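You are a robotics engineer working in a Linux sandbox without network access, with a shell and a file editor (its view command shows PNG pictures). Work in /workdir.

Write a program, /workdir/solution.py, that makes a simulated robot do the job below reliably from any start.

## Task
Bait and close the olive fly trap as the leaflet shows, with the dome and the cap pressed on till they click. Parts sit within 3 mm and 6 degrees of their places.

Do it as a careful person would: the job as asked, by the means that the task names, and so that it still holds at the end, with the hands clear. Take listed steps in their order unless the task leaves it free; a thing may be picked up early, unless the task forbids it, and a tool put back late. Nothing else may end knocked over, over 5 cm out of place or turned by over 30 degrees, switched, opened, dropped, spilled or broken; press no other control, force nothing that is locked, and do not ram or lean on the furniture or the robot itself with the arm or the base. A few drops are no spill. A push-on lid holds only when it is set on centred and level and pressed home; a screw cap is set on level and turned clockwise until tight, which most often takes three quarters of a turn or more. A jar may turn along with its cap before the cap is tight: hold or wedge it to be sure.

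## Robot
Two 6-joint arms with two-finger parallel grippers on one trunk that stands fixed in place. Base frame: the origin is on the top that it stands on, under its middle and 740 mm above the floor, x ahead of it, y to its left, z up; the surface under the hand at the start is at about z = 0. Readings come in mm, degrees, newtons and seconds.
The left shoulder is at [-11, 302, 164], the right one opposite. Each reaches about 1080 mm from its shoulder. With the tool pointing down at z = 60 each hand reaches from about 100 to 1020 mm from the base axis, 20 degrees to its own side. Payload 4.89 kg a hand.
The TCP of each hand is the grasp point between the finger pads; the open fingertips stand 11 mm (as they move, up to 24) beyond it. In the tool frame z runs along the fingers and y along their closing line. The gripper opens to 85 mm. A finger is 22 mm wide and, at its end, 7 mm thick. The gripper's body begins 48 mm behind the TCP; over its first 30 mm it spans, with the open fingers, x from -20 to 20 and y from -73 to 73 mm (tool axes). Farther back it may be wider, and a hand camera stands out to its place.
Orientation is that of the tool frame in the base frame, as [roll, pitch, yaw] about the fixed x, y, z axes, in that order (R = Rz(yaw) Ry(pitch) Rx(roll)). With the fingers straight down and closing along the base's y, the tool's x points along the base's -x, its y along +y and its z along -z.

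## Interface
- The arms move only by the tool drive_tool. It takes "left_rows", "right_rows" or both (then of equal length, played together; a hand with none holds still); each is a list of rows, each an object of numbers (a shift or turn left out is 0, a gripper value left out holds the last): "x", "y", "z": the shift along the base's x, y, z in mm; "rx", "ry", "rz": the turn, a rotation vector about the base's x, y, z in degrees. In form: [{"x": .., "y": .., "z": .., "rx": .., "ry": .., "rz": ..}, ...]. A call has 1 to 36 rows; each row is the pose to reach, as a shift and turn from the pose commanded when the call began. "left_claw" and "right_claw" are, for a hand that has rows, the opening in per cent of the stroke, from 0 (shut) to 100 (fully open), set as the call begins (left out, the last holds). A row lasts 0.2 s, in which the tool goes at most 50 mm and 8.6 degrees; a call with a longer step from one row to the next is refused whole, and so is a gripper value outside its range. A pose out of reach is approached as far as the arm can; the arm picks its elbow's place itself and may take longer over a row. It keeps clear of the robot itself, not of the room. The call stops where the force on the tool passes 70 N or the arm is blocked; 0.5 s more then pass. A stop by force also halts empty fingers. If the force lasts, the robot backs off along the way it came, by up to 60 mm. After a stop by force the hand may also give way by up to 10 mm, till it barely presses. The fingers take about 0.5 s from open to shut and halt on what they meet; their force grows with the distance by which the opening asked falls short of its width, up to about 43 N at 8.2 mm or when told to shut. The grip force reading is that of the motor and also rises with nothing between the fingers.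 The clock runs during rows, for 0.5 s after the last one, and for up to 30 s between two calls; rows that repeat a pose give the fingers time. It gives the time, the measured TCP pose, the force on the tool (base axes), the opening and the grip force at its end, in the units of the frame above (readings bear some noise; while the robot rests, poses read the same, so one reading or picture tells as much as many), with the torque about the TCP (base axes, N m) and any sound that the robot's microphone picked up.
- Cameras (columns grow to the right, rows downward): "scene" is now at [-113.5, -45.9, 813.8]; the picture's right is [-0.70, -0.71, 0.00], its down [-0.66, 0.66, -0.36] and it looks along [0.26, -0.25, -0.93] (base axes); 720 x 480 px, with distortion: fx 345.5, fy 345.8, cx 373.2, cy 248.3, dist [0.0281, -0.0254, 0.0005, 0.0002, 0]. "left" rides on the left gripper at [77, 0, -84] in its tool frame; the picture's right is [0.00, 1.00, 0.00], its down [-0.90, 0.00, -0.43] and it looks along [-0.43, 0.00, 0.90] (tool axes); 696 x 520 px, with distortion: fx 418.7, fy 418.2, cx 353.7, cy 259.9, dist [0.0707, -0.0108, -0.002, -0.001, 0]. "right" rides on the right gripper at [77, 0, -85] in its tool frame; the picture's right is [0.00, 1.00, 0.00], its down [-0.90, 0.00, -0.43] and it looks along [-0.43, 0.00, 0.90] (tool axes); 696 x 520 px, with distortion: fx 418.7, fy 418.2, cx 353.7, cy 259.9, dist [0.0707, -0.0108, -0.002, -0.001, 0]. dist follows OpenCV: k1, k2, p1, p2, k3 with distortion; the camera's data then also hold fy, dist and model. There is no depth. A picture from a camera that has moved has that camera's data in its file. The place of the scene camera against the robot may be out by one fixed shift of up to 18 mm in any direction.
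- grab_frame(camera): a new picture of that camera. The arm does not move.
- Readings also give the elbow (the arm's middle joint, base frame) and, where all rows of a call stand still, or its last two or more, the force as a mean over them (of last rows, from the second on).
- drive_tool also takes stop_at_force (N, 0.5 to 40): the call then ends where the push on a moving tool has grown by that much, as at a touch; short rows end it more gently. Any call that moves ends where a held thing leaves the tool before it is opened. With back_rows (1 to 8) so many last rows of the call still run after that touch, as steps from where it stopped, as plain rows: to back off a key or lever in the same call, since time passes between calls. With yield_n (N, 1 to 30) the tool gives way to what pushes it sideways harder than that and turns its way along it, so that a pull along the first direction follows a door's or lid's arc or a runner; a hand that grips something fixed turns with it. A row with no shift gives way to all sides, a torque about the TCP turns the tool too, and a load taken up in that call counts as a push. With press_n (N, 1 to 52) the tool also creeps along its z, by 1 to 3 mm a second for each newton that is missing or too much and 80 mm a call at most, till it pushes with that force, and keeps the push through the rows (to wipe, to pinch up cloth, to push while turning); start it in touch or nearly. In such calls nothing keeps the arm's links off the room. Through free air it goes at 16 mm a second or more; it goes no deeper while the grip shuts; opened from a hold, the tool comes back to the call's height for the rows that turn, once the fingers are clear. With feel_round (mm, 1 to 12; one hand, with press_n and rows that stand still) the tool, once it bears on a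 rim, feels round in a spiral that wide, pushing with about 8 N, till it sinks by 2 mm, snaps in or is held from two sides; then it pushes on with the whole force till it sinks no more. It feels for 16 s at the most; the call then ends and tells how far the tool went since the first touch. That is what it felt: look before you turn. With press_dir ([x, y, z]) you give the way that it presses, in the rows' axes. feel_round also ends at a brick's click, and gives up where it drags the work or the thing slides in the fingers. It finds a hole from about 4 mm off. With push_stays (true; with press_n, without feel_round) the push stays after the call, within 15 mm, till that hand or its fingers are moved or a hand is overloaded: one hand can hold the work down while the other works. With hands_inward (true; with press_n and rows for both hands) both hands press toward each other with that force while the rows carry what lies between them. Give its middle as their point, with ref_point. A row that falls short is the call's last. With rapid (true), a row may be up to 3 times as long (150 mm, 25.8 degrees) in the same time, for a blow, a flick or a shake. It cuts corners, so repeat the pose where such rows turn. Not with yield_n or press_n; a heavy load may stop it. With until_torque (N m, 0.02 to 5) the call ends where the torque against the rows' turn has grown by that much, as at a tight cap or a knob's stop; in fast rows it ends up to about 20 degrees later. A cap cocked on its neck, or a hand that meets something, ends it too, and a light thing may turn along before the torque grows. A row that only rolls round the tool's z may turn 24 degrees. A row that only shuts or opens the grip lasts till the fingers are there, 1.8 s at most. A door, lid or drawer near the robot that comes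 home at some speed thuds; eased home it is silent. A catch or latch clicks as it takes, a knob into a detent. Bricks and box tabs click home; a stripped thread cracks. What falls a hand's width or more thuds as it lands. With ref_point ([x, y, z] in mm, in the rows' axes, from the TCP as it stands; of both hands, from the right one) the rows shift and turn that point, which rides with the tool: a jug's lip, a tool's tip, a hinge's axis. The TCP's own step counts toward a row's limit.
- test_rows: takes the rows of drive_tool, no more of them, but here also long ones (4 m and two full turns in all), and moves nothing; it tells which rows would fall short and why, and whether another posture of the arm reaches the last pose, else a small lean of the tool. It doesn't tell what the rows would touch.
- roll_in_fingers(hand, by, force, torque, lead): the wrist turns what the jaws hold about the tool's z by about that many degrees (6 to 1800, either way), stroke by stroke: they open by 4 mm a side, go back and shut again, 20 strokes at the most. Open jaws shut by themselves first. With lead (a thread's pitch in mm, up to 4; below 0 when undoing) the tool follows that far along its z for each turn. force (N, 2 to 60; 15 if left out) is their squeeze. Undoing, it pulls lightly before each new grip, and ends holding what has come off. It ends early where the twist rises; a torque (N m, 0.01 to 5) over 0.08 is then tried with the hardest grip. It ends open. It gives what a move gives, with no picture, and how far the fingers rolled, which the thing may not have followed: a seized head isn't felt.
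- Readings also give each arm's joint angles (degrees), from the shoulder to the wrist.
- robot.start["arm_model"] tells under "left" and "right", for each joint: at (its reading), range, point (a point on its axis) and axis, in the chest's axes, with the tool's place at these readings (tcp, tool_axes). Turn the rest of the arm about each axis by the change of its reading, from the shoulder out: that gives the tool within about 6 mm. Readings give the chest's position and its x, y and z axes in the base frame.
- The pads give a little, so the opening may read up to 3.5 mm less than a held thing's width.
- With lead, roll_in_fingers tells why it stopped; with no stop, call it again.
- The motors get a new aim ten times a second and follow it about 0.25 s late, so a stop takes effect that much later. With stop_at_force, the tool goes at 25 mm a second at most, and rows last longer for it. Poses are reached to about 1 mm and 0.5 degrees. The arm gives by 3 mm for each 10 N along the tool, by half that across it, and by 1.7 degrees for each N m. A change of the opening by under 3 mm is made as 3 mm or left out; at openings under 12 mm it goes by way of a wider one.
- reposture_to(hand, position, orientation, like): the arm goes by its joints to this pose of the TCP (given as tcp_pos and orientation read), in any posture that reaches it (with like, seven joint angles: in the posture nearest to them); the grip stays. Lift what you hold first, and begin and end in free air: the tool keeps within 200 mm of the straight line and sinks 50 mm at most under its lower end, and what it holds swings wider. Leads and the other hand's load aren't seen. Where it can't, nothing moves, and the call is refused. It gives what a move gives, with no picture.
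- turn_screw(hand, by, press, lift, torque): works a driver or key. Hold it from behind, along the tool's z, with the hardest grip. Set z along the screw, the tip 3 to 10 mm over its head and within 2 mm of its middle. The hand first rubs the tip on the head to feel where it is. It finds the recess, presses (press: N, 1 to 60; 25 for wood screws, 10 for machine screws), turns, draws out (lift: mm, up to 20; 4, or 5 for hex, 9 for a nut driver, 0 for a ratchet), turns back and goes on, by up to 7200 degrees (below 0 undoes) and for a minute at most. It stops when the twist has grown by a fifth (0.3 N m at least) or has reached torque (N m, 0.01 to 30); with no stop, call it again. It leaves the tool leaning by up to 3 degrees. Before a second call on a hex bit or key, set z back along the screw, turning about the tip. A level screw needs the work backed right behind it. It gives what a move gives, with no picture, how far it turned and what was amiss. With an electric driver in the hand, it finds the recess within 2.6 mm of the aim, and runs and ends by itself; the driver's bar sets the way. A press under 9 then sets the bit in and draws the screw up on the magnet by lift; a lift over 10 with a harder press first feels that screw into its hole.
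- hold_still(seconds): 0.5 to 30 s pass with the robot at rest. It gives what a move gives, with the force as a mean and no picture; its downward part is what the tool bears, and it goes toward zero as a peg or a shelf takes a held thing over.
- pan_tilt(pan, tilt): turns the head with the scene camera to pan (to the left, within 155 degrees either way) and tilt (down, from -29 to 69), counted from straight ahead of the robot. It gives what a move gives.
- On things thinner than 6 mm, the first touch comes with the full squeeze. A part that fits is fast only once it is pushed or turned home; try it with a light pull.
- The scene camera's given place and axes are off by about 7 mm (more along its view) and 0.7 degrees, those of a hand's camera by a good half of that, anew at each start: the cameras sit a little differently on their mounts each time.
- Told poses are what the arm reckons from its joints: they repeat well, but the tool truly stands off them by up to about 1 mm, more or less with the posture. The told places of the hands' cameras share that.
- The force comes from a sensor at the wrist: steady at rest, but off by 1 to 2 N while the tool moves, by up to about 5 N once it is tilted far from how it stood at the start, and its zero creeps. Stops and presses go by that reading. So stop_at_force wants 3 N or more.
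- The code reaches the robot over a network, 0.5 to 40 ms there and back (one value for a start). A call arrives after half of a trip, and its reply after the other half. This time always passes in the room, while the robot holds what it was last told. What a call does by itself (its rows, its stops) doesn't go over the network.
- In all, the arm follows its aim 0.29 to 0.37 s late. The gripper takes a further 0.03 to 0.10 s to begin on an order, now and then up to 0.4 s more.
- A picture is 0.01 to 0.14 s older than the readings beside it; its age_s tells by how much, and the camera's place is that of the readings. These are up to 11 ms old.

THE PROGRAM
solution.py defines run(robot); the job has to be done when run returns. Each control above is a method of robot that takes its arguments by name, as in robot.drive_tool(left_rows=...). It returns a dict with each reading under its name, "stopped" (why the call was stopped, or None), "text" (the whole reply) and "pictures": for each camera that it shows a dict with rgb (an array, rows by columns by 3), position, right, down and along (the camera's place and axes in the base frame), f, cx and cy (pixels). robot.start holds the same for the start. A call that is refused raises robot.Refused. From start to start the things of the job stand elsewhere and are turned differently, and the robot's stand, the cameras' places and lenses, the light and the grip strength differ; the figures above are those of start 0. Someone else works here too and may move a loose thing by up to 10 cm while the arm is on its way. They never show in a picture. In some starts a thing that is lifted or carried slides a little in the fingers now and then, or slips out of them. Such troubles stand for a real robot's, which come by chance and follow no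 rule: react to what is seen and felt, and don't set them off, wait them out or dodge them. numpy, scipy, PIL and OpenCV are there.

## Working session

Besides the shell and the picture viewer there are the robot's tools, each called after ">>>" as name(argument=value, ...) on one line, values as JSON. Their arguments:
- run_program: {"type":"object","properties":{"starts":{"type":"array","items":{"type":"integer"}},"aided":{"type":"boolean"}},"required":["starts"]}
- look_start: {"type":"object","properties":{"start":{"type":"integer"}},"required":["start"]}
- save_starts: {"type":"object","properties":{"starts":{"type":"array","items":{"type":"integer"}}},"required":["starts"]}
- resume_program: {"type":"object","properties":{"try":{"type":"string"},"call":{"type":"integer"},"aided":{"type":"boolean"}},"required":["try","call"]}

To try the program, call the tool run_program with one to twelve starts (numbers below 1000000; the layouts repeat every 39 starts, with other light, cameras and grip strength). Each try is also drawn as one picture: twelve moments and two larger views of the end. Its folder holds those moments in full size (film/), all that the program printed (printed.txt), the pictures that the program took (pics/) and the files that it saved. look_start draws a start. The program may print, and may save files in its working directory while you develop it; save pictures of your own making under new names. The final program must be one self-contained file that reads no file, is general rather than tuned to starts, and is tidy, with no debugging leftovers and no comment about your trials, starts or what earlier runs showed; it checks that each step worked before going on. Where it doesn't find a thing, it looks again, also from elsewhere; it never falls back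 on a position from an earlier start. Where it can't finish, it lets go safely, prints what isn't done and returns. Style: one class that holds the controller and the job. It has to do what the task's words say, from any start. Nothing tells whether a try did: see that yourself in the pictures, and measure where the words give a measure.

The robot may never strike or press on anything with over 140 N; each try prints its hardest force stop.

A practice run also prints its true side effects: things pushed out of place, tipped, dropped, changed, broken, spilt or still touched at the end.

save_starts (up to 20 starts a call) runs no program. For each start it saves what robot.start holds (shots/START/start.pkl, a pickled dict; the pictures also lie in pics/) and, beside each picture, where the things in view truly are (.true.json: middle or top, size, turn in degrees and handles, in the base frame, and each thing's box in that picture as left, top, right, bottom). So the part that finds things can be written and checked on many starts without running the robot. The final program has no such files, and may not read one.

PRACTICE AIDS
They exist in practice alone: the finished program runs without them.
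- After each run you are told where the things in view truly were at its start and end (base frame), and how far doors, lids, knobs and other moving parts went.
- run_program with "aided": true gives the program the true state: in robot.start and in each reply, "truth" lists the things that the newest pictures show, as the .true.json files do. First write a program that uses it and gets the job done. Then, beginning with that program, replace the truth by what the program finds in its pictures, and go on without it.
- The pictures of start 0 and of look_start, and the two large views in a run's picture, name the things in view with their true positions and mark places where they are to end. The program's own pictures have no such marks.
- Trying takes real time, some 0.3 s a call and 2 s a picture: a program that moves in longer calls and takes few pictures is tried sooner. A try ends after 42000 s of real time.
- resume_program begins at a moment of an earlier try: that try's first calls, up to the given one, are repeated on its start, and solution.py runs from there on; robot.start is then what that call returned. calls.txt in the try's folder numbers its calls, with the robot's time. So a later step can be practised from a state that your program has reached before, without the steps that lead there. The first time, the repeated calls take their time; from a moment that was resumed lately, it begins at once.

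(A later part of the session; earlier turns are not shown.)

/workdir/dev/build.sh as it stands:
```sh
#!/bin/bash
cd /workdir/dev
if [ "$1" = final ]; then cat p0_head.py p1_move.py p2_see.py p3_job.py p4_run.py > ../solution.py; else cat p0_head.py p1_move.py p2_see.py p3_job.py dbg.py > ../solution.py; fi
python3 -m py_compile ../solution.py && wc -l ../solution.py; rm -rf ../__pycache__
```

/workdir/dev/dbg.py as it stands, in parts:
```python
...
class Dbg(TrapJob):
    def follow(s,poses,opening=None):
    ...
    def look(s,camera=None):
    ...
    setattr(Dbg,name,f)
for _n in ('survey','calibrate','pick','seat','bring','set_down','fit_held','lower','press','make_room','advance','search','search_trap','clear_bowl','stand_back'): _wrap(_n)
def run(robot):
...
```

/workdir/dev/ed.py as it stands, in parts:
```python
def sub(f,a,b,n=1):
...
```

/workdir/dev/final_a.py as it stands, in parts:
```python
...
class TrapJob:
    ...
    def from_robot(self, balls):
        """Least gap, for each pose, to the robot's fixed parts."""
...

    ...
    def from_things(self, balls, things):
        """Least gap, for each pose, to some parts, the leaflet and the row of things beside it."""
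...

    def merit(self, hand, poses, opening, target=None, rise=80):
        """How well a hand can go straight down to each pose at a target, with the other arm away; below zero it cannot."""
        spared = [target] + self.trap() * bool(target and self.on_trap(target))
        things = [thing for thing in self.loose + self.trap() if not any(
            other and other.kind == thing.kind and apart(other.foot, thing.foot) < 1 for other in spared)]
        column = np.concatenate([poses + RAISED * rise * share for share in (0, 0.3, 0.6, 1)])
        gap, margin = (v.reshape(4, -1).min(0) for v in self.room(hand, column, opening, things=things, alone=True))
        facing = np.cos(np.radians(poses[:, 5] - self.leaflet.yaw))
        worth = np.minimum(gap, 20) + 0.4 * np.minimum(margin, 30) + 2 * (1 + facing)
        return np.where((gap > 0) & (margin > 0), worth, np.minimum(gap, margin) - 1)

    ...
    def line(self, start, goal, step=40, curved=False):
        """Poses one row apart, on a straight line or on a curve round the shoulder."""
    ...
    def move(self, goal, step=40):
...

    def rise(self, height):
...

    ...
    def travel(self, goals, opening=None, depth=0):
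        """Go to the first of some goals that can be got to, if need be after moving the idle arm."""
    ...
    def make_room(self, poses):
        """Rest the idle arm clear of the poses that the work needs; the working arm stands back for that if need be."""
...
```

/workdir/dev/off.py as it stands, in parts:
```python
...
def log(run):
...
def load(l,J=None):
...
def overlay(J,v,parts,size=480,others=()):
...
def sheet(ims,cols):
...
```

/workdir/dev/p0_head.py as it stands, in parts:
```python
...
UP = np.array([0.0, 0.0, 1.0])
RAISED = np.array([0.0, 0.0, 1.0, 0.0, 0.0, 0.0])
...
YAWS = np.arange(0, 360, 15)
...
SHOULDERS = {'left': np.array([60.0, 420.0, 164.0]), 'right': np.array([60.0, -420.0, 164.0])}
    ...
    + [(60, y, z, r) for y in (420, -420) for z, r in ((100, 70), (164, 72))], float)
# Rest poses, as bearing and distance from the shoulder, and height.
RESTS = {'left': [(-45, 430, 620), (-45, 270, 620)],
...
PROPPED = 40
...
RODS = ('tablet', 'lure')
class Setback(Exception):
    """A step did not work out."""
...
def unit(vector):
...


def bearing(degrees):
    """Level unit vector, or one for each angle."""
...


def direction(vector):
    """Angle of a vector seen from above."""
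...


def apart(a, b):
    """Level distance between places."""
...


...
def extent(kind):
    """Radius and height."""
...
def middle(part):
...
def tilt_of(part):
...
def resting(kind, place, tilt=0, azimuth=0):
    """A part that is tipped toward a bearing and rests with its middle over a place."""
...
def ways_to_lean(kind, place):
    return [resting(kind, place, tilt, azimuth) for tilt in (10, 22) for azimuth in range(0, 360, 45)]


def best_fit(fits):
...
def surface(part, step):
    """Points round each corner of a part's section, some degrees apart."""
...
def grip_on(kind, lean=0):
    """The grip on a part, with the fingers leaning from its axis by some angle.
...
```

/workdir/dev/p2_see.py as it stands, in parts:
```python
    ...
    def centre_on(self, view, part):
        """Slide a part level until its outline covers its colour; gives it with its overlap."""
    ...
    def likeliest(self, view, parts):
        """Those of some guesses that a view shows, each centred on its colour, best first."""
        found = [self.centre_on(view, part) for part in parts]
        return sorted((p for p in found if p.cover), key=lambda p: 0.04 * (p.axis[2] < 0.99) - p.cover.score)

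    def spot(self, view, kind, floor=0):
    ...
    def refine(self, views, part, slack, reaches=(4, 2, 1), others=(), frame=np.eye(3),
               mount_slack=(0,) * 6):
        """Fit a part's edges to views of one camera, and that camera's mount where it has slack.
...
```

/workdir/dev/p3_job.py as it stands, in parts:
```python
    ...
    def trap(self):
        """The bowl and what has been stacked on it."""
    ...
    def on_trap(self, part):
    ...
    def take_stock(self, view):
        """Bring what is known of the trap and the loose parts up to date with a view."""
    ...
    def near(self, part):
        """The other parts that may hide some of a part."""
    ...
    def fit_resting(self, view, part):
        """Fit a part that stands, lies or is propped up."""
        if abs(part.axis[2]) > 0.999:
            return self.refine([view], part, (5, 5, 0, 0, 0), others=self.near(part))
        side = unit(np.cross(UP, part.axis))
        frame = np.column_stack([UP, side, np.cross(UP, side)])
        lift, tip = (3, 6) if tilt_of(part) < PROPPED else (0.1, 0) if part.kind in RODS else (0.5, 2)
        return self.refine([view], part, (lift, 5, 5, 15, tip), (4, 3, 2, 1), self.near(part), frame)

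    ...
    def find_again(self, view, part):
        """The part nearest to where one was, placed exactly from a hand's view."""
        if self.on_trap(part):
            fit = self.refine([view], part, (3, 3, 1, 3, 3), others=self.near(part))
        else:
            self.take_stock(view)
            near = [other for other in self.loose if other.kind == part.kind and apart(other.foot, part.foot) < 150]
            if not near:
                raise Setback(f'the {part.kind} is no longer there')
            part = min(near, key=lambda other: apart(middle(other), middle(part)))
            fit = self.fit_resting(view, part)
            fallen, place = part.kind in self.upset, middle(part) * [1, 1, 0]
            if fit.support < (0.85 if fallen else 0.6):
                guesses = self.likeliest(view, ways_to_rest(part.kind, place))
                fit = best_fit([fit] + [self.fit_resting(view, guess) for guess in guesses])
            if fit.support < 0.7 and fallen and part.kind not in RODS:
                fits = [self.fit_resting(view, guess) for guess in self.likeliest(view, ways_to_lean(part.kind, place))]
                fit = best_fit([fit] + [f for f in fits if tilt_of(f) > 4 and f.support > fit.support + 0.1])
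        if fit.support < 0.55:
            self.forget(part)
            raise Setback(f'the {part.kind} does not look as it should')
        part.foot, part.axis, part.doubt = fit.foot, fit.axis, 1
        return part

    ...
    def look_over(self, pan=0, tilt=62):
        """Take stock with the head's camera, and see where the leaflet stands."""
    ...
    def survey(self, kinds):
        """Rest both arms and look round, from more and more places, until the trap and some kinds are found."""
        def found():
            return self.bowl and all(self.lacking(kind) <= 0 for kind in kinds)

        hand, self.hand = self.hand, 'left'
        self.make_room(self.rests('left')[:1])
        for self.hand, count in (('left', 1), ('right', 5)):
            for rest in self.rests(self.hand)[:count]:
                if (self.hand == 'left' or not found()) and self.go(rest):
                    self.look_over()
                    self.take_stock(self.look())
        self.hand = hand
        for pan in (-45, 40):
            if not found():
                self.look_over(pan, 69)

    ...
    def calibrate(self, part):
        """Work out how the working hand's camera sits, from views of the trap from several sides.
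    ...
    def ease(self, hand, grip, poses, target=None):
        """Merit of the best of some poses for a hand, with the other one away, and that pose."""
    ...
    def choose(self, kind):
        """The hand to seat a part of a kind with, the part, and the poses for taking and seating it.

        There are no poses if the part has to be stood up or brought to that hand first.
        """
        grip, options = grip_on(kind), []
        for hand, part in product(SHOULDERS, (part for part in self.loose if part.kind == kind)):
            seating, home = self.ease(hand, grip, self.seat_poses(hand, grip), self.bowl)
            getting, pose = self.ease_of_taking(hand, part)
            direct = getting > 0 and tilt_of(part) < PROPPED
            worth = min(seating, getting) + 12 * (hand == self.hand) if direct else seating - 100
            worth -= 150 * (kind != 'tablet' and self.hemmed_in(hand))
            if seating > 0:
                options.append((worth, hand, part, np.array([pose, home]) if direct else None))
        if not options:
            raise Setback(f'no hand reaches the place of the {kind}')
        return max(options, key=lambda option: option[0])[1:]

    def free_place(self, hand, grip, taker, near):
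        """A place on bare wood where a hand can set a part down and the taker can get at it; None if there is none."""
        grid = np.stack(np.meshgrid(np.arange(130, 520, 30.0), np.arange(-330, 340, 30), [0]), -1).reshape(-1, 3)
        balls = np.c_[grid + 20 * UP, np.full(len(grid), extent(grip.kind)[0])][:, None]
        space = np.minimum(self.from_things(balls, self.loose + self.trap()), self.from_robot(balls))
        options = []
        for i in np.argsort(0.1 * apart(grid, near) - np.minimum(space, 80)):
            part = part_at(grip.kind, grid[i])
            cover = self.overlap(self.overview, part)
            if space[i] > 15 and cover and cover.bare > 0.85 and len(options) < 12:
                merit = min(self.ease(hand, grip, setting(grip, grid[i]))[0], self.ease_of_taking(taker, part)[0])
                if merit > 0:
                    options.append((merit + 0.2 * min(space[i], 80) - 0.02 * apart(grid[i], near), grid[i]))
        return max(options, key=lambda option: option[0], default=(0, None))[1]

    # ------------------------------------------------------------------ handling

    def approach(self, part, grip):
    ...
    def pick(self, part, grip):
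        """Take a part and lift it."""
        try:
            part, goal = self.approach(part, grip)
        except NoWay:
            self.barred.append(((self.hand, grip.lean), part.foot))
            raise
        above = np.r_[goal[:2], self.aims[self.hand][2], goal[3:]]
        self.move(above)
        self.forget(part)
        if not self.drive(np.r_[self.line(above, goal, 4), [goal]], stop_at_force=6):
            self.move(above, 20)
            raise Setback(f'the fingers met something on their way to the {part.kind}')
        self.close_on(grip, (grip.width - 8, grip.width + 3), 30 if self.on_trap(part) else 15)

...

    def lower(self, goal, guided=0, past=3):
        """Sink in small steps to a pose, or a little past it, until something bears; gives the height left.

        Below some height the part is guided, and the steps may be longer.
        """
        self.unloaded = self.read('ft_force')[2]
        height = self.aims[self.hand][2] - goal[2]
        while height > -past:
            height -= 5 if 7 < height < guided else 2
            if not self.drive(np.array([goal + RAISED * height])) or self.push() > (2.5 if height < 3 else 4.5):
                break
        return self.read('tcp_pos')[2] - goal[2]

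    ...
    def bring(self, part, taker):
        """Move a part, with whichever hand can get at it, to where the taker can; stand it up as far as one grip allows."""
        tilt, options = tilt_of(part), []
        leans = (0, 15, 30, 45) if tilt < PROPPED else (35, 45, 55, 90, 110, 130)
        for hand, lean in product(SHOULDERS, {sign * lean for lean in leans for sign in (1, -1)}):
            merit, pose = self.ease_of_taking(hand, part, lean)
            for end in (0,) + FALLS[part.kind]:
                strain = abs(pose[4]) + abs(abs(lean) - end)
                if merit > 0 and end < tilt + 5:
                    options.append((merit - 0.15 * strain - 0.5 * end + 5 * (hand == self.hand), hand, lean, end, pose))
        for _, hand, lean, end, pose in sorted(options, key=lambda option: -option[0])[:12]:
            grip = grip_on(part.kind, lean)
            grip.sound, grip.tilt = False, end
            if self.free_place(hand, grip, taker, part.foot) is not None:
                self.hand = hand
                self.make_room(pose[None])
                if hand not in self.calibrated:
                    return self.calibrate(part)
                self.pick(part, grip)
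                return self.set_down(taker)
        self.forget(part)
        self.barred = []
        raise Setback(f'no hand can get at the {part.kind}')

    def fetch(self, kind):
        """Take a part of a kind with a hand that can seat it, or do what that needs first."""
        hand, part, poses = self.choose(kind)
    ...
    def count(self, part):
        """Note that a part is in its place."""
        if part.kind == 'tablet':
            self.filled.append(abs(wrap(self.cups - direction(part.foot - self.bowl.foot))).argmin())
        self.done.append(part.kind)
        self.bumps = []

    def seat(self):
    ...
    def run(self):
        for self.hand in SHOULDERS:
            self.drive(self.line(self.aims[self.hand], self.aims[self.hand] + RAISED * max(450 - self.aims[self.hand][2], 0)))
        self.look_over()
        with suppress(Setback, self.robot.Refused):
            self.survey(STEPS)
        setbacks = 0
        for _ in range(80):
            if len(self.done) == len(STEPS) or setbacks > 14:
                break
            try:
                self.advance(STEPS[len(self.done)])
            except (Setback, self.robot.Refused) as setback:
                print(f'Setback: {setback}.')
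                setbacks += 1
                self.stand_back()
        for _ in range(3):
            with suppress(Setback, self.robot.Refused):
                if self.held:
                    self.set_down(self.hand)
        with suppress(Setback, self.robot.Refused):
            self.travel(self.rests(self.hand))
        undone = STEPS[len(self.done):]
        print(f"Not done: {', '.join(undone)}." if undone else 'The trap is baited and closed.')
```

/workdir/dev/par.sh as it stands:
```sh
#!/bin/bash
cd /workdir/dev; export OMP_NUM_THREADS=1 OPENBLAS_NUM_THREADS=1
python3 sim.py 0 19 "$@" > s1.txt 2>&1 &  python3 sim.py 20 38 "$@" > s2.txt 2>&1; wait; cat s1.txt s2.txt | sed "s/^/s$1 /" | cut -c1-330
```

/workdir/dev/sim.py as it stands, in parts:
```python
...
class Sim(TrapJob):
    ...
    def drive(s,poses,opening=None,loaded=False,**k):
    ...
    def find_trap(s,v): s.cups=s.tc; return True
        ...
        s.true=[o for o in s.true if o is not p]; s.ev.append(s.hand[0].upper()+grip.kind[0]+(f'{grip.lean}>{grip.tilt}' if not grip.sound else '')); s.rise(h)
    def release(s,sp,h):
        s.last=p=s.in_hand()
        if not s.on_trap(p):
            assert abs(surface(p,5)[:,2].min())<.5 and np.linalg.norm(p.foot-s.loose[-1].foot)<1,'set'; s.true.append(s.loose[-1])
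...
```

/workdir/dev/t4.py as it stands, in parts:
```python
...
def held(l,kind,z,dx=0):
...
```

View /workdir/dev/sheet.jpg

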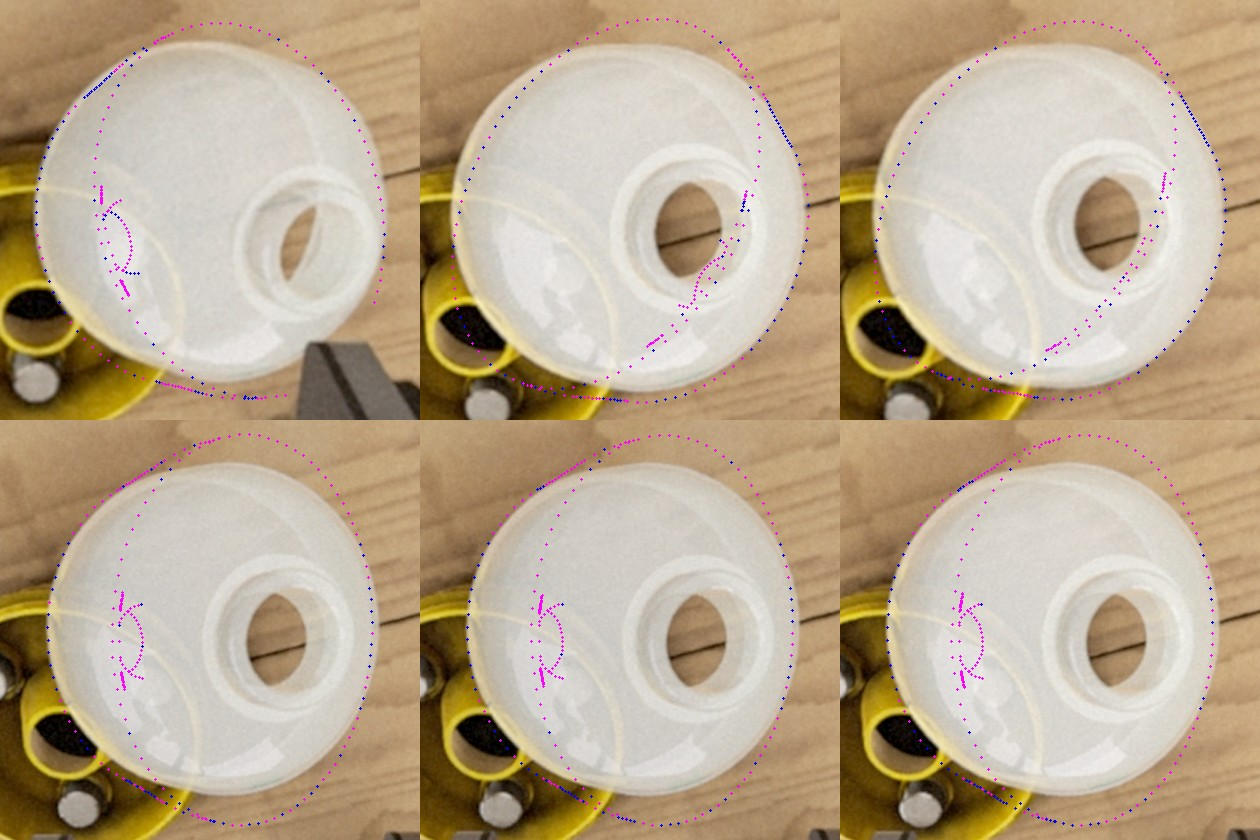

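```bash
cd /workdir/dev; python3 - <<'E'
from off import *
L=log('025_start30'); ims=[]
print([t for t in L[46]['truth'] if 'dome' in t['name']])
for i in (43,46,50):
    J,v=load(L[i]); J.take_stock(v); d=[p for p in J.loose if p.kind=='dome'][0]
    G=J.likeliest(v,ways_to_lean('dome',middle(d)*[1,1,0])+[resting('dome',np.array([390,-249,0]),25,-69)])
    F=[J.fit_resting(v,g) for g in G]
    for g,f in sorted(zip(G,F),key=lambda x:-x[1].support)[:4]: print(i,middle(g),round(tilt_of(g)),round(direction(g.axis)),round(g.cover.score,2),'->',middle(f),round(tilt_of(f)),round(direction(f.axis)),round(f.support,2))
    ims.append(overlay(J,v,[best_fit(F)],420))
sheet(ims,3)
E
```

```text
[{'name': 'clear trap dome', 'centre': [390.0, -249.0, 70.0], 'size': [134.0, 133.0, 95.0], 'yaw': -106.0, 'tilt': 23, 'foot_top_z': [-10.0, 150.0]}]
43 [ 389.35 -249.95   71.33] 25 -69 0.93 -> [ 390.07 -249.15   71.38] 23 -69 0.85
43 [ 376.13 -237.4    69.13] 22 180 0.89 -> [ 376.49 -238.49   71.32] 20 177 0.51
43 [ 383.69 -248.91   69.13] 22 -90 0.93 -> [ 386.77 -249.66   71.03] 22 -92 0.49
43 [ 391.64 -245.96   69.13] 22 -45 0.95 -> [ 393.34 -247.23   70.72] 24 -50 0.44
46 [ 388.75 -250.79   71.33] 25 -69 0.9 -> [ 389.02 -249.06   69.87] 23 -70 0.95
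46 [ 372.42 -238.81   69.13] 22 180 0.86 -> [ 373.17 -237.76   69.57] 17 -162 0.52
46 [ 380.36 -242.73   58.49] 10 -90 0.81 -> [ 382.01 -244.45   64.71] 10 -93 0.46
46 [ 391.32 -245.96   69.13] 22 -45 0.91 -> [ 391.6  -245.16   69.36] 20 -54 0.43
50 [ 389.14 -250.35   71.33] 25 -69 0.9 -> [ 389.1  -248.77   69.7 ] 23 -69 0.91
50 [ 383.57 -250.     69.13] 22 -90 0.89 -> [ 383.12 -249.83   69.51] 23 -92 0.43
50 [ 375.82 -230.34   69.13] 22 135 0.87 -> [ 374.23 -231.11   70.05] 19 135 0.42
50 [ 375.42 -246.46   69.13] 22 -135 0.86 -> [ 375.7  -246.87   68.84] 23 -130 0.41
```

View /workdir/dev/sheet.jpg

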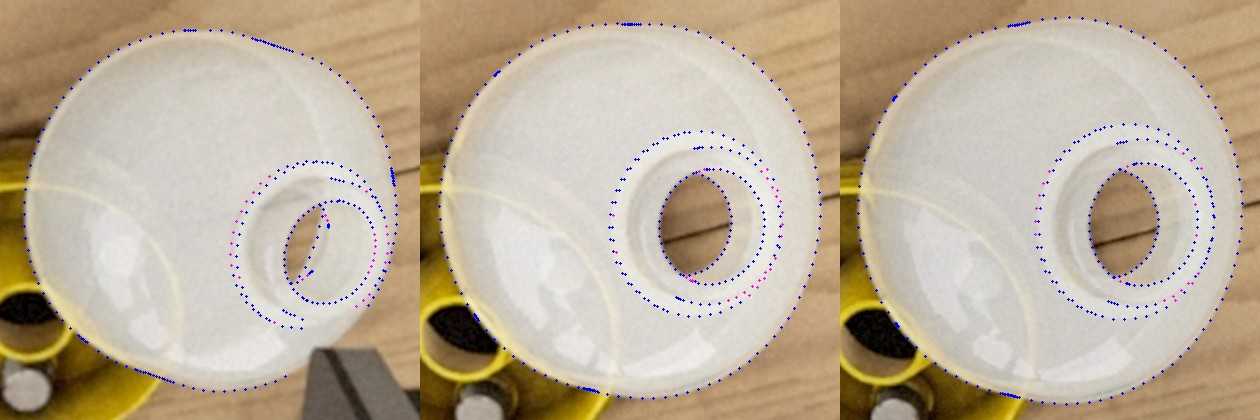

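```bash
cd /workdir/dev; python3 - <<'E'
from off import *
L=log('025_start30')
for reaches,sl in (((4,3,2,1),(3,5,5,15,6)),((8,5,3,2,1),(3,8,8,40,10)),((12,8,5,3,2,1),(3,8,8,40,10)),((8,8,4,4,2,1),(3,8,8,40,10))):
  for i in (43,46,50):
    J,v=load(L[i]); J.take_stock(v); d=[p for p in J.loose if p.kind=='dome'][0]; out=[]; t=time.time()
    for tilt,az in ((23,-59),(23,-79),(23,-49),(23,-89),(23,-39),(23,-99),(18,-69),(28,-69),(13,-69),(33,-69)):
        g=J.centre_on(v,resting('dome',middle(d)*[1,1,0],tilt,az)); side=unit(np.cross(UP,g.axis)); fr=np.column_stack([UP,side,np.cross(UP,side)])
        out.append(J.refine([v],g,sl,reaches,J.near(g),fr).support)
    print(reaches,i,np.array(out),round((time.time()-t)/10,2))
E
```

```text
(4, 3, 2, 1) 43 [0.75 0.55 0.47 0.62 0.36 0.49 0.49 0.52 0.3  0.41] 0.11
(4, 3, 2, 1) 46 [0.95 0.48 0.43 0.43 0.32 0.49 0.44 0.55 0.39 0.54] 0.1
(4, 3, 2, 1) 50 [0.62 0.45 0.46 0.4  0.3  0.41 0.36 0.46 0.34 0.42] 0.11
(8, 5, 3, 2, 1) 43 [0.86 0.53 0.48 0.61 0.4  0.5  0.59 0.58 0.31 0.42] 0.14
(8, 5, 3, 2, 1) 46 [0.95 0.77 0.41 0.49 0.29 0.55 0.48 0.53 0.33 0.58] 0.15
(8, 5, 3, 2, 1) 50 [0.92 0.91 0.46 0.41 0.29 0.38 0.38 0.42 0.3  0.37] 0.16
(12, 8, 5, 3, 2, 1) 43 [0.53 0.55 0.69 0.48 0.35 0.49 0.57 0.52 0.39 0.41] 0.17
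(12, 8, 5, 3, 2, 1) 46 [0.95 0.5  0.95 0.54 0.34 0.52 0.65 0.59 0.42 0.6 ] 0.16
(12, 8, 5, 3, 2, 1) 50 [0.91 0.4  0.46 0.4  0.28 0.39 0.93 0.38 0.29 0.38] 0.17
(8, 8, 4, 4, 2, 1) 43 [0.57 0.51 0.46 0.61 0.4  0.5  0.56 0.56 0.33 0.41] 0.16
(8, 8, 4, 4, 2, 1) 46 [0.95 0.95 0.44 0.49 0.28 0.53 0.43 0.94 0.42 0.6 ] 0.16
(8, 8, 4, 4, 2, 1) 50 [0.92 0.92 0.44 0.38 0.3  0.4  0.39 0.41 0.28 0.38] 0.17
```

```bash
cd /workdir/dev; cat > e14.py <<'E'
from ed import *
sub(0,"""    return [resting(kind, place, tilt, azimuth) for tilt in (10, 22) for azimuth in range(0, 360, 45)]
""","""    return [resting(kind, place, tilt, azimuth) for tilt in range(5, PROPPED, 5)
            for azimuth in np.arange(0, 360, 300 / tilt)]
""")
sub(2,"""        return sorted((p for p in found if p.cover), key=lambda p: 0.04 * (p.axis[2] < 0.99) - p.cover.score)
""","""        found = [part for part in found if part.cover and part.cover.score > 0.05]
        return sorted(found, key=lambda part: 0.04 * (part.axis[2] < 0.99) - part.cover.score)[:60]
""")
sub(3,"if fit.support < 0.7 and fallen and part.kind not in RODS:","if fit.support < 0.75 and fallen and part.kind not in RODS:")
E
python3 e14.py; python3 - <<'E'
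from off import *
L=log('025_start30'); ims=[]
for i in (43,46,47,50,54,58):
    J,v=load(L[i]); J.take_stock(v); d=[p for p in J.loose if p.kind=='dome']
    t=time.time()
    try: p=J.find_again(v,d[0]); print(i,middle(p),tilt_of(p),direction(p.axis),J.fit_resting(v,p).support,time.time()-t)
    except Exception as e: print(i,repr(e)); p=d[0] if d else J.bowl
E
```

```text
43 [ 390.09 -249.14   71.42] 23.139124668110703 -68.64622589461982 0.8904109589041096 8.12402629852295
46 [ 388.8  -248.93   68.39] 23.17204045538187 -70.18633160472751 0.8984126984126984 8.23126769065857
47 [ 389.11 -249.23   70.32] 23.218024998953947 -69.37281482617801 0.9085173501577287 7.484520196914673
50 [ 388.52 -249.03   67.77] 22.75981558351651 -68.69913085185213 0.9356913183279743 8.503868818283081
54 [ 388.54 -249.17   67.97] 22.7392053432764 -68.75049273730751 0.9297124600638977 9.196134090423584
58 [ 388.95 -248.78   69.86] 23.0671505679751 -69.24572511819146 0.9389067524115756 9.487716913223267
```

```bash
cd /workdir/dev; grep -v "^  #\|   fit" ../runs/025_start17/dbg.txt | cut -c1-260 | sed -n 1,60p; echo; grep -n "!!" ../runs/025_start35/dbg.txt | tail -12; tail -4 ../runs/025_start35/dbg.txt | cut -c1-250; grep -n "INJECTED DROP" -B3 -A8 ../runs/025_start35/dbg.txt | tail -14 | cut -c1-250;  grep -n "INJECTED DROP cap" -B1 -A8 ../runs/025_start29/dbg.txt | cut -c1-250
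```

```text
LOOK 0 scene #4 bowl[193,193,22] tablet[265,381,11] tablet[351,308,11] tablet[393,376,11] basket[292,482,19] dome[291,-50,48] cap[375,240,29]
   stock bowl(189,183)~28 dome(290,-54)~28 tablet(345,298)~34 cap(368,231)~39 tablet(386,366)~42
SURVEY right  #4
MAKE_ROOM left  #4
LOOK 1 scene #10 bowl[193,193,22] tablet[265,381,11] tablet[351,308,11] tablet[393,376,11] basket[292,482,19] lure[190,315,22] dome[291,-50,48] cap[375,240,29]
   stock bowl(189,183)~26 dome(291,-53)~28 tablet(345,298)~35 cap(368,232)~39 lure(187,305)~40 tablet(261,371)~40 tablet(386,366)~43 basket(285,467)~52
LOOK 2 left #11 bowl[193,193,22] tablet[265,381,11] tablet[351,308,11] tablet[393,376,11] basket[292,482,19] lure[190,315,22] dome[291,-50,48] cap[375,240,29]
   stock bowl(189,183)~26 tablet(353,309)~23 dome(293,-51)~23 tablet(396,378)~25 cap(377,240)~26 lure(187,305)~41 tablet(261,371)~41 basket(285,467)~53
ADVANCE right tablet #11
LOOK 3 scene #13 bowl[193,193,22] tablet[265,381,11] tablet[351,308,11] tablet[393,376,11] basket[292,482,19] lure[190,315,22] dome[291,-50,48] cap[375,240,29]
   stock bowl(189,183)~26 tablet(353,309)~24 dome(293,-51)~24 tablet(396,378)~26 cap(377,240)~27 tablet(262,371)~40 lure(188,306)~41 basket(285,467)~53
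MAKE_ROOM right  #13
CALIBRATE right tablet #13
LOOK 4 right #17 bowl[193,193,22] tablet[265,381,11] tablet[351,308,11] tablet[393,376,11] basket[292,482,19] lure[190,315,22] dome[291,-50,48] cap[375,240,29]
   stock bowl(194,194)~16 lure(192,320)~11 tablet(359,313)~14 cap(386,242)~15 tablet(404,384)~16 dome(293,-51)~25 tablet(262,371)~41 basket(285,467)~54
LOOK 5 right #20 bowl[116,251,22] tablet[265,381,11] tablet[351,308,11] tablet[393,376,11] basket[292,482,19] lure[190,315,22] dome[291,-50,48] cap[375,240,29]
LOOK 6 right #23 bowl[116,251,22] tablet[265,381,11] tablet[351,308,11] tablet[393,376,11] basket[292,482,19] lure[190,315,22] dome[291,-50,48] cap[375,240,29]
LOOK 7 right #26 bowl[116,251,22] tablet[265,381,11] tablet[351,308,11] tablet[393,376,11] basket[292,482,19] lure[190,315,22] dome[291,-50,48] cap[375,240,29]
 !! calibrate the views of the bowl do not agree
 !! advance the views of the bowl do not agree
STAND_BACK right #26
LOOK 8 right #29 bowl[116,251,22] tablet[265,381,11] tablet[351,308,11] tablet[393,376,11] basket[292,482,19] lure[190,315,22] dome[291,-50,48] cap[375,240,29]
   stock bowl(113,253)~15 lure(192,320)~12 tablet(359,313)~15 cap(386,242)~16 tablet(404,384)~17 dome(293,-51)~26 tablet(262,371)~42 basket(285,467)~55
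LOOK 9 scene #31 bowl[116,251,22] tablet[265,381,11] tablet[351,308,11] tablet[393,376,11] basket[292,482,19] lure[190,315,22] dome[291,-50,48] cap[375,240,29]
   stock bowl(113,253)~15 lure(192,320)~13 tablet(359,313)~16 cap(386,242)~17 tablet(404,384)~18 dome(293,-51)~27 tablet(261,371)~40 basket(285,467)~54
ADVANCE right tablet #31
LOOK 10 scene #33 bowl[116,251,22] tablet[265,381,11] tablet[351,308,11] tablet[393,376,11] basket[292,482,19] lure[190,315,22] dome[291,-50,48] cap[375,240,29]
   stock bowl(113,253)~15 lure(192,320)~14 tablet(359,313)~17 cap(386,242)~18 tablet(404,384)~19 dome(293,-51)~28 tablet(261,371)~40 basket(285,467)~55
MAKE_ROOM right  #33
CALIBRATE right tablet #33
MAKE_ROOM right  #33
MAKE_ROOM right  #35
MAKE_ROOM right  #35
MAKE_ROOM right  #35
 !! calibrate there is no clear way for the arm
 !! advance there is no clear way for the arm
STAND_BACK right #37
LOOK 11 right #40 bowl[116,251,22] tablet[265,381,11] tablet[351,308,11] tablet[393,376,11] basket[292,482,19] lure[190,315,22] dome[291,-50,48] cap[375,240,29]
   stock bowl(113,252)~15 lure(188,318)~14 tablet(359,313)~18 cap(386,242)~19 tablet(404,384)~20 dome(293,-51)~29 tablet(261,371)~41 basket(285,467)~56
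LOOK 12 scene #42 bowl[116,251,22] tablet[265,381,11] tablet[351,308,11] tablet[393,376,11] basket[292,482,19] lure[190,315,22] dome[291,-50,48] cap[375,240,29]
   stock bowl(113,252)~15 lure(188,318)~15 tablet(359,313)~19 cap(386,242)~20 tablet(404,384)~21 dome(291,-53)~28 tablet(261,371)~40 basket(285,467)~54
ADVANCE right tablet #42
LOOK 13 scene #44 bowl[116,251,22] tablet[265,381,11] tablet[351,308,11] tablet[393,376,11] basket[292,482,19] lure[190,315,22] dome[291,-50,48] cap[375,240,29]
   stock bowl(113,252)~15 lure(188,318)~16 tablet(359,313)~20 cap(386,242)~21 tablet(404,384)~22 dome(291,-53)~28 tablet(261,371)~40 basket(286,468)~53
MAKE_ROOM right  #44
CALIBRATE right tablet #44
MAKE_ROOM right  #44
MAKE_ROOM right  #46
MAKE_ROOM right  #46
MAKE_ROOM right  #46
 !! calibrate there is no clear way for the arm
 !! advance there is no clear way for the arm
STAND_BACK right #48
LOOK 14 right #51 bowl[116,251,22] tablet[265,381,11] tablet[351,308,11] tablet[393,376,11] basket[292,482,19] lure[190,315,22] dome[291,-50,48] cap[375,240,29]
   stock bowl(113,252)~15 lure(188,318)~14 tablet(359,313)~21 cap(386,242)~22 tablet(404,384)~23 dome(291,-53)~29 tablet(261,371)~41 basket(286,468)~54
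LOOK 15 scene #53 bowl[116,251,22] tablet[265,381,11] tablet[351,308,11] tablet[393,376,11] basket[292,482,19] lure[190,315,22] dome[291,-50,48] cap[375,240,29]
   stock bowl(113,252)~15 lure(188,318)~15 tablet(359,313)~22 cap(386,242)~23 tablet(404,384)~24 dome(291,-53)~28 tablet(261,371)~39 basket(286,468)~54
ADVANCE right tablet #53
LOOK 16 scene #55 bowl[116,251,22] tablet[265,381,11] tablet[351,308,11] tablet[393,376,11] basket[292,482,19] lure[190,315,22] dome[291,-50,48] cap[375,240,29]
   stock bowl(113,252)~15 lure(188,318)~16 tablet(359,313)~23 cap(386,242)~24 tablet(404,384)~25 dome(291,-53)~28 tablet(261,371)~40 basket(286,468)~55

790: !! pick there is no clear way for the arm
791: !! bring there is no clear way for the arm
792: !! advance there is no clear way for the arm
842: !! pick there is no clear way for the arm
843: !! bring there is no clear way for the arm
844: !! advance there is no clear way for the arm
971: !! seat INJECTED lure early
972: !! advance INJECTED lure early
1048: !! seat INJECTED cap early
1049: !! advance INJECTED cap early
1060: !! bring no hand can get at the cap
1061: !! advance no hand can get at the cap
   stock bowl(220,-214)~1 cap(313,-198)~16
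LOOK 132 scene #598 bowl[221,-214,22] tablet[265,-214,15] tablet[200,-175,15] tablet[198,-251,15] basket[222,-214,118] lure[222,-214,125] dome[221,-214,82] cap[313,-221,23]
   stock bowl(220,-214)~1 cap(313,-198)~17
  #600 t728.6 l n16 [364.4, 115.9, 619.9] [179.7, -0.1, 152.1] F [-0.7, 0.0, 0.0] o 72.0 0.0  
978-   stock bowl(221,-214)~1 lure(157,41)~14 cap(403,-222)~44
--
1044-SEAT left #583
1045-  #585 t713.4 l n3 [408.1, -223.5, 150.6] [180.0, -0.2, 165.0] F [-0.6, 0.4, -0.1] o 47.9 41.7  
1046-  #586 t714.7 l n3 [370.5, -221.4, 218.4] [-179.8, 0.1, 164.0] F [-0.8, 0.0, -0.1] o 72.0 0.0 thud 
1047:INJECTED DROP cap early 3 12
1048- !! seat INJECTED cap early
1049- !! advance INJECTED cap early
1050-STAND_BACK left #586
1051-  #588 t716.7 l n7 [370.7, -221.8, 299.9] [-179.8, 0.1, 164.9] F [-0.8, 0.2, -0.5] o 72.0 0.1  
1052-LOOK 128 left #589 bowl[221,-214,22] tablet[265,-214,15] tablet[200,-175,15] tablet[198,-251,15] basket[222,-214,118] lure[222,-214,125] dome[221,-214,82] cap[313,-221,23]
1053-   stock bowl(220,-214)~1 cap(313,-198)~17
1054-LOOK 129 scene #591 bowl[221,-214,22] tablet[265,-214,15] tablet[200,-175,15] tablet[198,-251,15] basket[222,-214,118] lure[222,-214,125] dome[221,-214,82] cap[313,-221,23]
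1055-   stock bowl(220,-214)~1 cap(313,-198)~18
671-  #444 t500.6 r n3 [543.8, -403.6, 219.3] [-179.8, 0.2, -145.6] F [0.6, -0.4, -0.2] o 72.0 0.1 thud 
672:INJECTED DROP cap early 4 18
673- !! seat INJECTED cap early
674- !! advance INJECTED cap early
675-STAND_BACK right #444
676-  #446 t502.7 r n7 [543.1, -402.8, 300.0] [-179.8, 0.2, -150.0] F [0.3, -0.4, -0.5] o 72.0 0.1  
677-LOOK 91 right #447 bowl[262,-179,22] tablet[292,-146,15] tablet[219,-169,15] tablet[275,-221,15] basket[262,-179,118] lure[263,-179,125] dome[262,-179,82] cap[574,-574,26]
678-   stock bowl(263,-178)~1 cap(585,-587)~18
679-LOOK 92 scene #449 bowl[262,-179,22] tablet[292,-146,15] tablet[219,-169,15] tablet[275,-221,15] basket[262,-179,118] lure[263,-179,125] dome[262,-179,82] cap[574,-574,26]
680-   stock bowl(263,-178)~1 cap(585,-587)~19
```

```bash
cd /workdir/dev; cat > e15.py <<'E'
from ed import *
sub(0,"# Rest poses,","# The middle of the ground that both hands reach with ease.\nOPEN_GROUND = np.array([330.0, 0.0, 0.0])\n# Rest poses,")
sub(3,"""        side = unit(np.cross(UP, part.axis))
        frame = np.column_stack([UP, side, np.cross(UP, side)])
        lift, tip = (3, 6) if tilt_of(part) < PROPPED else (0.1, 0) if part.kind in RODS else (0.5, 2)
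""","""        part = resting(part.kind, middle(part) * [1, 1, 0], tilt_of(part), direction(part.axis))
        side = unit(np.cross(UP, part.axis))
        frame = np.column_stack([UP, side, np.cross(UP, side)])
        lift, tip = (1, 6) if tilt_of(part) < PROPPED else (0.1, 0) if part.kind in RODS else (0.5, 2)
""")
sub(1,"        self.barred = []\n        self.bumps = []\n        self.held = None\n","        self.barred = []\n        self.bumps = []\n        self.hindrances = 0\n        self.held = None\n")
sub(1,'''    def merit(self, hand, poses, opening, target=None, rise=80):
        """How well a hand can go straight down to each pose at a target, with the other arm away; below zero it cannot."""
        spared = [target] + self.trap() * bool(target and self.on_trap(target))
        things = [thing for thing in self.loose + self.trap() if not any(
            other and other.kind == thing.kind and apart(other.foot, thing.foot) < 1 for other in spared)]
        column = np.concatenate([poses + RAISED * rise * share for share in (0, 0.3, 0.6, 1)])
''','''    def besides(self, target):
        """All the parts but a target; where that belongs to the trap, all but the trap."""
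        spared = [target] + self.trap() * bool(self.on_trap(target)) if target else []
        return [thing for thing in self.loose + self.trap()
                if not any(other.kind == thing.kind and apart(other.foot, thing.foot) < 1 for other in spared)]

    def space(self, kind, places, target=None):
        """The gap round a part of a kind at each of some places."""
        balls = np.c_[places + 20 * UP, np.full(len(places), extent(kind)[0])][:, None]
        return np.minimum(self.from_things(balls, self.besides(target)), self.from_robot(balls))

    def merit(self, hand, poses, opening, target=None, rise=80):
        """How well a hand can go straight down to each pose at a target; below zero it cannot."""
        things = self.besides(target)
        column = np.concatenate([poses + RAISED * rise * share for share in (0, 0.3, 0.6, 1)])
''')
sub(3,"""        balls = np.c_[grid + 20 * UP, np.full(len(grid), extent(grip.kind)[0])][:, None]
        space = np.minimum(self.from_things(balls, self.loose + self.trap()), self.from_robot(balls))
        options = []
""","""        space, options = self.space(grip.kind, grid), []
""")
sub(3,"""    # ------------------------------------------------------------------ handling
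""",'''    def strokes(self, part):
        """Ways to slide a part toward open ground, best first: a hand, and its poses at either end.

        The shut fingers draw the open bowl by its wall, and push anything else from behind.
        """
        centre, options = middle(part) * [1, 1, 0], []
        inside = part.kind == 'bowl' and 'dome' not in self.done
        for hand, angle in product(SHOULDERS, YAWS[::2]):
            way = bearing(angle)
            track = centre + way * np.linspace(0, 48, 5)[:, None]
            space, gain = self.space(part.kind, track, part), -np.diff(apart(track[::4], OPEN_GROUND))[0]
            if space.min() < min(space[0], 6) - 2 or gain < 0 and apart(track[-1], OPEN_GROUND) > 330:
                continue
            start = centre + (way * 42 + 57 * UP if inside else way * (min((surface(part, 30) - centre) @ way) - 24) + 31 * UP)
            starts = np.array([[*start, 0, 0, angle + yaw] for yaw in YAWS[::3]])
            ends = starts + np.r_[way * (56 if inside else 61), 0, 0, 0]
            merit = np.minimum(self.merit(hand, starts, 0, part if inside else None), self.merit(hand, ends, 0, part))
            worth = gain if part.kind == 'bowl' else min(space[-1], 50) + 0.2 * gain + 15 * abs(part.axis @ way)
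            options += [(worth + 0.5 * merit[i], hand, np.array([starts[i], ends[i]]))
                        for i in np.argsort(-merit)[:2] if merit[i] > 0 and worth > 5]
        return [option[1:] for option in sorted(options, key=lambda option: -option[0])]

    # ------------------------------------------------------------------ handling
''')
sub(3,"""    def lower(self, goal, guided=0, past=3):""",'''    def shove(self, part):
        """Slide a part out of a place where the hands cannot deal with it."""
        self.barred, self.hindrances = [], 0
        for self.hand, stroke in self.strokes(part)[:12]:
            with suppress(NoWay):
                self.make_room(stroke)
                self.travel(stroke[:1] + RAISED * 90, 30, depth=90)
                break
        else:
            self.forget(part)
            raise Setback(f'no hand can get at the {part.kind}')
        before = middle(part)
        if part is self.bowl:
            self.find_trap(self.look())
        else:
            part = self.find_again(self.look(), part)
        if apart(middle(part), before) > 12:
            raise Setback(f'the {part.kind} is not where it seemed to be')
        start, end = stroke + np.r_[(middle(part) - before)[:2], 0, 0, 0, 0]
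        self.follow(self.line(self.aims[self.hand], start + RAISED * 80), 0)
        slid = all(self.drive(self.line(self.aims[self.hand], goal, 4), stop_at_force=8) for goal in (start, end))
        part.doubt = 60
        if slid:
            part.foot = part.foot + 48 * unit(end[:3] - start[:3])
            self.move(end + (start - end) / 10)
        self.rise(90)
        if not slid:
            raise Setback(f'the {part.kind} does not slide')
        self.take_stock(self.look())

    def lower(self, goal, guided=0, past=3):''')
sub(3,"""        self.forget(part)
        self.barred = []
        raise Setback(f'no hand can get at the {part.kind}')
""","""        return self.shove(part)
""")
sub(3,"""        if not options:
            raise Setback(f'no hand reaches the place of the {kind}')
""","""        if not options:
            self.hindrances += 1
            raise Setback(f'no hand reaches the place of the {kind}')
""")
sub(3,"""        except NoWay:
            self.held.sound = False
            raise
        self.clicked""","""        except NoWay:
            self.held.sound = False
            self.hindrances += 1
            raise
        self.clicked""")
sub(3,"""        if hand not in self.calibrated:
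            return self.calibrate(part)
        return self.pick(part, grip_on(kind))
""","""        if hand in self.calibrated:
            return self.pick(part, grip_on(kind))
        try:
            return self.calibrate(part)
        except NoWay:
            self.hindrances += 1
            raise
""")
sub(3,"""        self.done.append(part.kind)
        self.bumps = []
""","""        self.done.append(part.kind)
        self.bumps, self.hindrances = [], 0
""")
sub(3,"""        self.look_over()
        return self.fetch(kind)""","""        self.look_over()
        if self.hindrances > 1:
            return self.shove(self.bowl)
        return self.fetch(kind)""")
sub(3,"for _ in range(80):","for _ in range(120):")
sub(3,"setbacks > 14:","setbacks > 24:")
sub('dbg.py',"'clear_bowl','stand_back')","'clear_bowl','stand_back','shove')")
sub('sim.py',"    def release(s,sp,h):","""    def shove(s,p):
        s.ev.append('SHOVE'+p.kind); super().shove(p)
    def forget(s,p): s.loose=[o for o in s.loose if o is not p]
    def release(s,sp,h):""")
E
python3 e15.py; ./build.sh; ./par.sh 0 | grep -v "\[\]$"; for s in 1 2 3; do ./par.sh $s | grep -v "\[\]$"; done
```

```text
1578 ../solution.py
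s1 7 OK  Rt Rt Rt Ld Lb Ll Rc rows 724 m2  4s ['there is no clear way for the arm.']
s1 17 OK  Rt Rt Rt15>0 Rt Rd Lb15>0 Lb Rl Rc rows 852 m0  5s ['there is no clear way for the arm.']
```

```bash
cd /workdir/dev; for s in 4 5 6 7 8 9; do ./par.sh $s 1 | grep "BAD\|SHOVE\|YAW\|m-[4-9]\|m-[1-9][0-9]"; done
```

```text
s4 10 BAD [tablet 90 [  84. -311.]] Rt Rt SHOVEtablet SHOVEtablet SHOVEtablet SHOVEtablet SHOVEtablet SHOVEtablet SHOVEtablet SHOVEtablet SHOVEtablet SHOVEtablet SHOVEtablet SHOVEtablet SHOVEtablet SHOVEtablet SHOVEtablet SHOVEtablet SHOVEtablet SHOVEtablet SHOVEtablet SHOVEtablet SHOVEtablet SHOVEtablet SHOVEtablet SHOVEtablet 
s4 24 OK  [dome 126 [ 574. -453.]] Lt Lt SHOVEbowl Lt Rd90>0 Ld Lb Ll Lc rows 1190 m2  3s ['no hand reaches the place of the tablet.']
Still running in the background as job /tmp/bash_jobs.1000/7d24b20f0bcd (pid 7333).
```

```bash
cat /tmp/bash_jobs.1000/7d24b20f0bcd/stdout | cut -c1-200; ps aux | grep sim.py | head; cd /workdir/dev; cut -c1-150 s1.txt s2.txt | tail -8
```

```text
s4 10 BAD [tablet 90 [  84. -311.]] Rt Rt SHOVEtablet SHOVEtablet SHOVEtablet SHOVEtablet SHOVEtablet SHOVEtablet SHOVEtablet SHOVEtablet SHOVEtablet SHOVEtablet SHOVEtablet SHOVEtablet SHOVEtablet SH
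s4 24 OK  [dome 126 [ 574. -453.]] Lt Lt SHOVEbowl Lt Rd90>0 Ld Lb Ll Lc rows 1190 m2  3s ['no hand reaches the place of the tablet.']
agent     7569  0.0  0.0   4320  2652 ?        S    22:02   0:00 grep sim.py
1 OK  [basket 180 [ 99. -21.]] Rt Rt Lt Ld Lb-130>77 Lb-45>0 Lb Ll Rc rows 919 m3  21s ['there is no clear way for the arm.']
2 OK  [basket 77 [304. -88.]] Rt Rt Rt Rd Rb-35>0 Rb Rl Rc15>0 Lc rows 863 m18  3s []
5 OK  [cap 132 [ 441. -342.]] Rt Rt Rt Rd Rb Ll SHOVEcap SHOVEcap SHOVEcap SHOVEcap SHOVEcap SHOVEcap SHOVEcap SHOVEcap SHOVEcap Lc-130>90 Lc-35>0 Lc 
8 OK  [tablet 90 [117.  70.]] Rt Rt Rt55>0 Rt Rd Lb Ll Lc15>0 Lc rows 911 m1  22s ['there is no clear way for the arm.']
20 OK  [dome 135 [ 359. -409.]] Lt Lt Lt Ld130>126 Ld90>0 Lc15>0 Ld Lb Ll Lc rows 1131 m0  16s []
25 OK  [basket 180 [211. -10.]] Rt Lt Lt Lb130>77 Rl0>0 Lb35>0 Ld Lb Ll Lc rows 1076 m0  15s []
27 OK  [tablet 90 [  88. -222.]] Lt Lt Lt55>0 Lt Lb15>0 Lc15>0 Ld Lb Ll Lc rows 922 m1  19s []
```

```bash
kill -- -$(cat /tmp/bash_jobs.1000/7d24b20f0bcd/pid); cd /workdir/dev; cat s1.txt s2.txt | grep "SHOVE\|BAD" | cut -c1-700; uptime; cat sim_why.py | head -30; export OMP_NUM_THREADS=1 OPENBLAS_NUM_THREADS=1; time python3 -m cProfile -s cumtime sim.py 2 2 5 1 | head -30
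```

```text
5 OK  [cap 132 [ 441. -342.]] Rt Rt Rt Rd Rb Ll SHOVEcap SHOVEcap SHOVEcap SHOVEcap SHOVEcap SHOVEcap SHOVEcap SHOVEcap SHOVEcap Lc-130>90 Lc-35>0 Lc rows 1521 m18  466s []
 22:04:08 up  4:27,  0 users,  load average: 2.04, 2.00, 1.65
from sim import *
def terms(J,hand,P,opening):
    arm,reach=J.arm_balls(hand,P); tool=J.hand_balls(P,opening,J.held); idle=J.whole_arm(OTHER[hand],J.aims[OTHER[hand]][None])
    d=dict(gap=J.from_things(tool,J.loose+J.trap()),reach=reach,self=J.between(tool,arm[:,:8]),armth=J.from_things(arm[:,2:],J.loose+J.trap()),fixT=J.from_robot(tool),fixA=J.between(arm[:,8:],FIXED_BALLS),idle=J.between(np.concatenate([tool,arm],1),idle))
    return ' '.join(f'{k}={v.min():.0f}' for k,v in d.items() if v.min()<19)
class W(Sim):
    n=0
    def travel(s,goals,opening=None,depth=0):
        try: return super().travel(goals,opening,depth)
        except NoWay:
            s.n+=1
            if s.n<=2:
                h=s.hand; a=s.aims[h]; o=opening or s.read('opening')
                print(' NOWAY in',[sys._getframe(k).f_code.co_name for k in (1,2,3)],s.ev,h,'from',a,'idle',s.aims[OTHER[h]],'goals',len(goals),'swing',s.swing(h),'bowl',s.bowl.foot[:2],'start:',terms(s,h,a[None],o),file=sys.stderr)
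                for g in goals[:2]:
                    hi=lambda p:np.r_[p[:2],max(p[2],260),p[3:]]
                    print('   goal',g,terms(s,h,g[None],o),'| line',terms(s,h,s.line(hi(a),hi(g),15),o),'| curve',terms(s,h,s.line(hi(a),hi(g),15,True),o),'| route',any(len(w) for w in s.routes(g,o,True)),file=sys.stderr)
            raise
for a in sys.argv[1:]:
    v=[int(x) for x in a.split(':')]+[0,0]; print('==',a,file=sys.stderr); J=W(*v[:3])
    with contextlib.redirect_stdout(io.StringIO()): J.run()
2 OK  [basket 77 [304. -88.]] Rt Rt Rt Rd Rb-35>0 Rb Rl Rc15>0 Lc rows 863 m18  3s []
         2103750 function calls (2087544 primitive calls) in 4.120 seconds

   Ordered by: cumulative time

   ncalls  tottime  percall  cumtime  percall filename:lineno(function)
    511/1    0.005    0.000    4.120    4.120 {built-in method builtins.exec}
        1    0.000    0.000    4.120    4.120 sim.py:1(<module>)
        1    0.000    0.000    3.291    3.291 sol:1492(run)
       18    0.000    0.000    3.237    0.180 sol:1474(advance)
      491    0.035    0.000    2.852    0.006 sol:344(room)
       11    0.000    0.000    2.641    0.240 sol:1385(fetch)
       71    0.004    0.000    2.189    0.031 __init__.py:1(<module>)
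      247    0.015    0.000    1.894    0.008 sol:371(merit)
      198    0.002    0.000    1.531    0.008 sol:1130(ease)
        2    0.001    0.000    1.376    0.688 sol:1363(bring)
     1006    0.154    0.000    1.321    0.001 sol:283(arm_balls)
      118    0.001    0.000    1.023    0.009 sol:1137(ease_of_taking)
        4    0.003    0.001    0.920    0.230 sol:1164(free_place)
     1992    0.105    0.000    0.870    0.000 sol:333(from_things)
    628/3    0.004    0.000    0.823    0.274 <frozen importlib._bootstrap>:1349(_find_and_load)
    626/3    0.003    0.000    0.822    0.274 <frozen importlib._bootstrap>:1304(_find_and_load_unlocked)
    599/3    0.002    0.000    0.822    0.274 <frozen importlib._bootstrap>:911(_load_unlocked)
    489/3    0.002    0.000    0.822    0.274 <frozen importlib._bootstrap_external>:1017(exec_module)
   1471/7    0.003    0.000    0.821    0.117 <frozen importlib._bootstrap>:480(_call_with_frames_removed)
        1    0.004    0.004    0.815    0.815 plan_test.py:1(<module>)
       43    0.001    0.000    0.812    0.019 sol:492(go)
        1    0.000    0.000    0.780    0.780 sol:1(<module>)
       40    0.000    0.000    0.763    0.019 sol:500(travel)
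     2061    0.273    0.000    0.761    0.000 sol:318(between)
real	0m4.364s
user	0m3.817s
sys	0m0.228s
```

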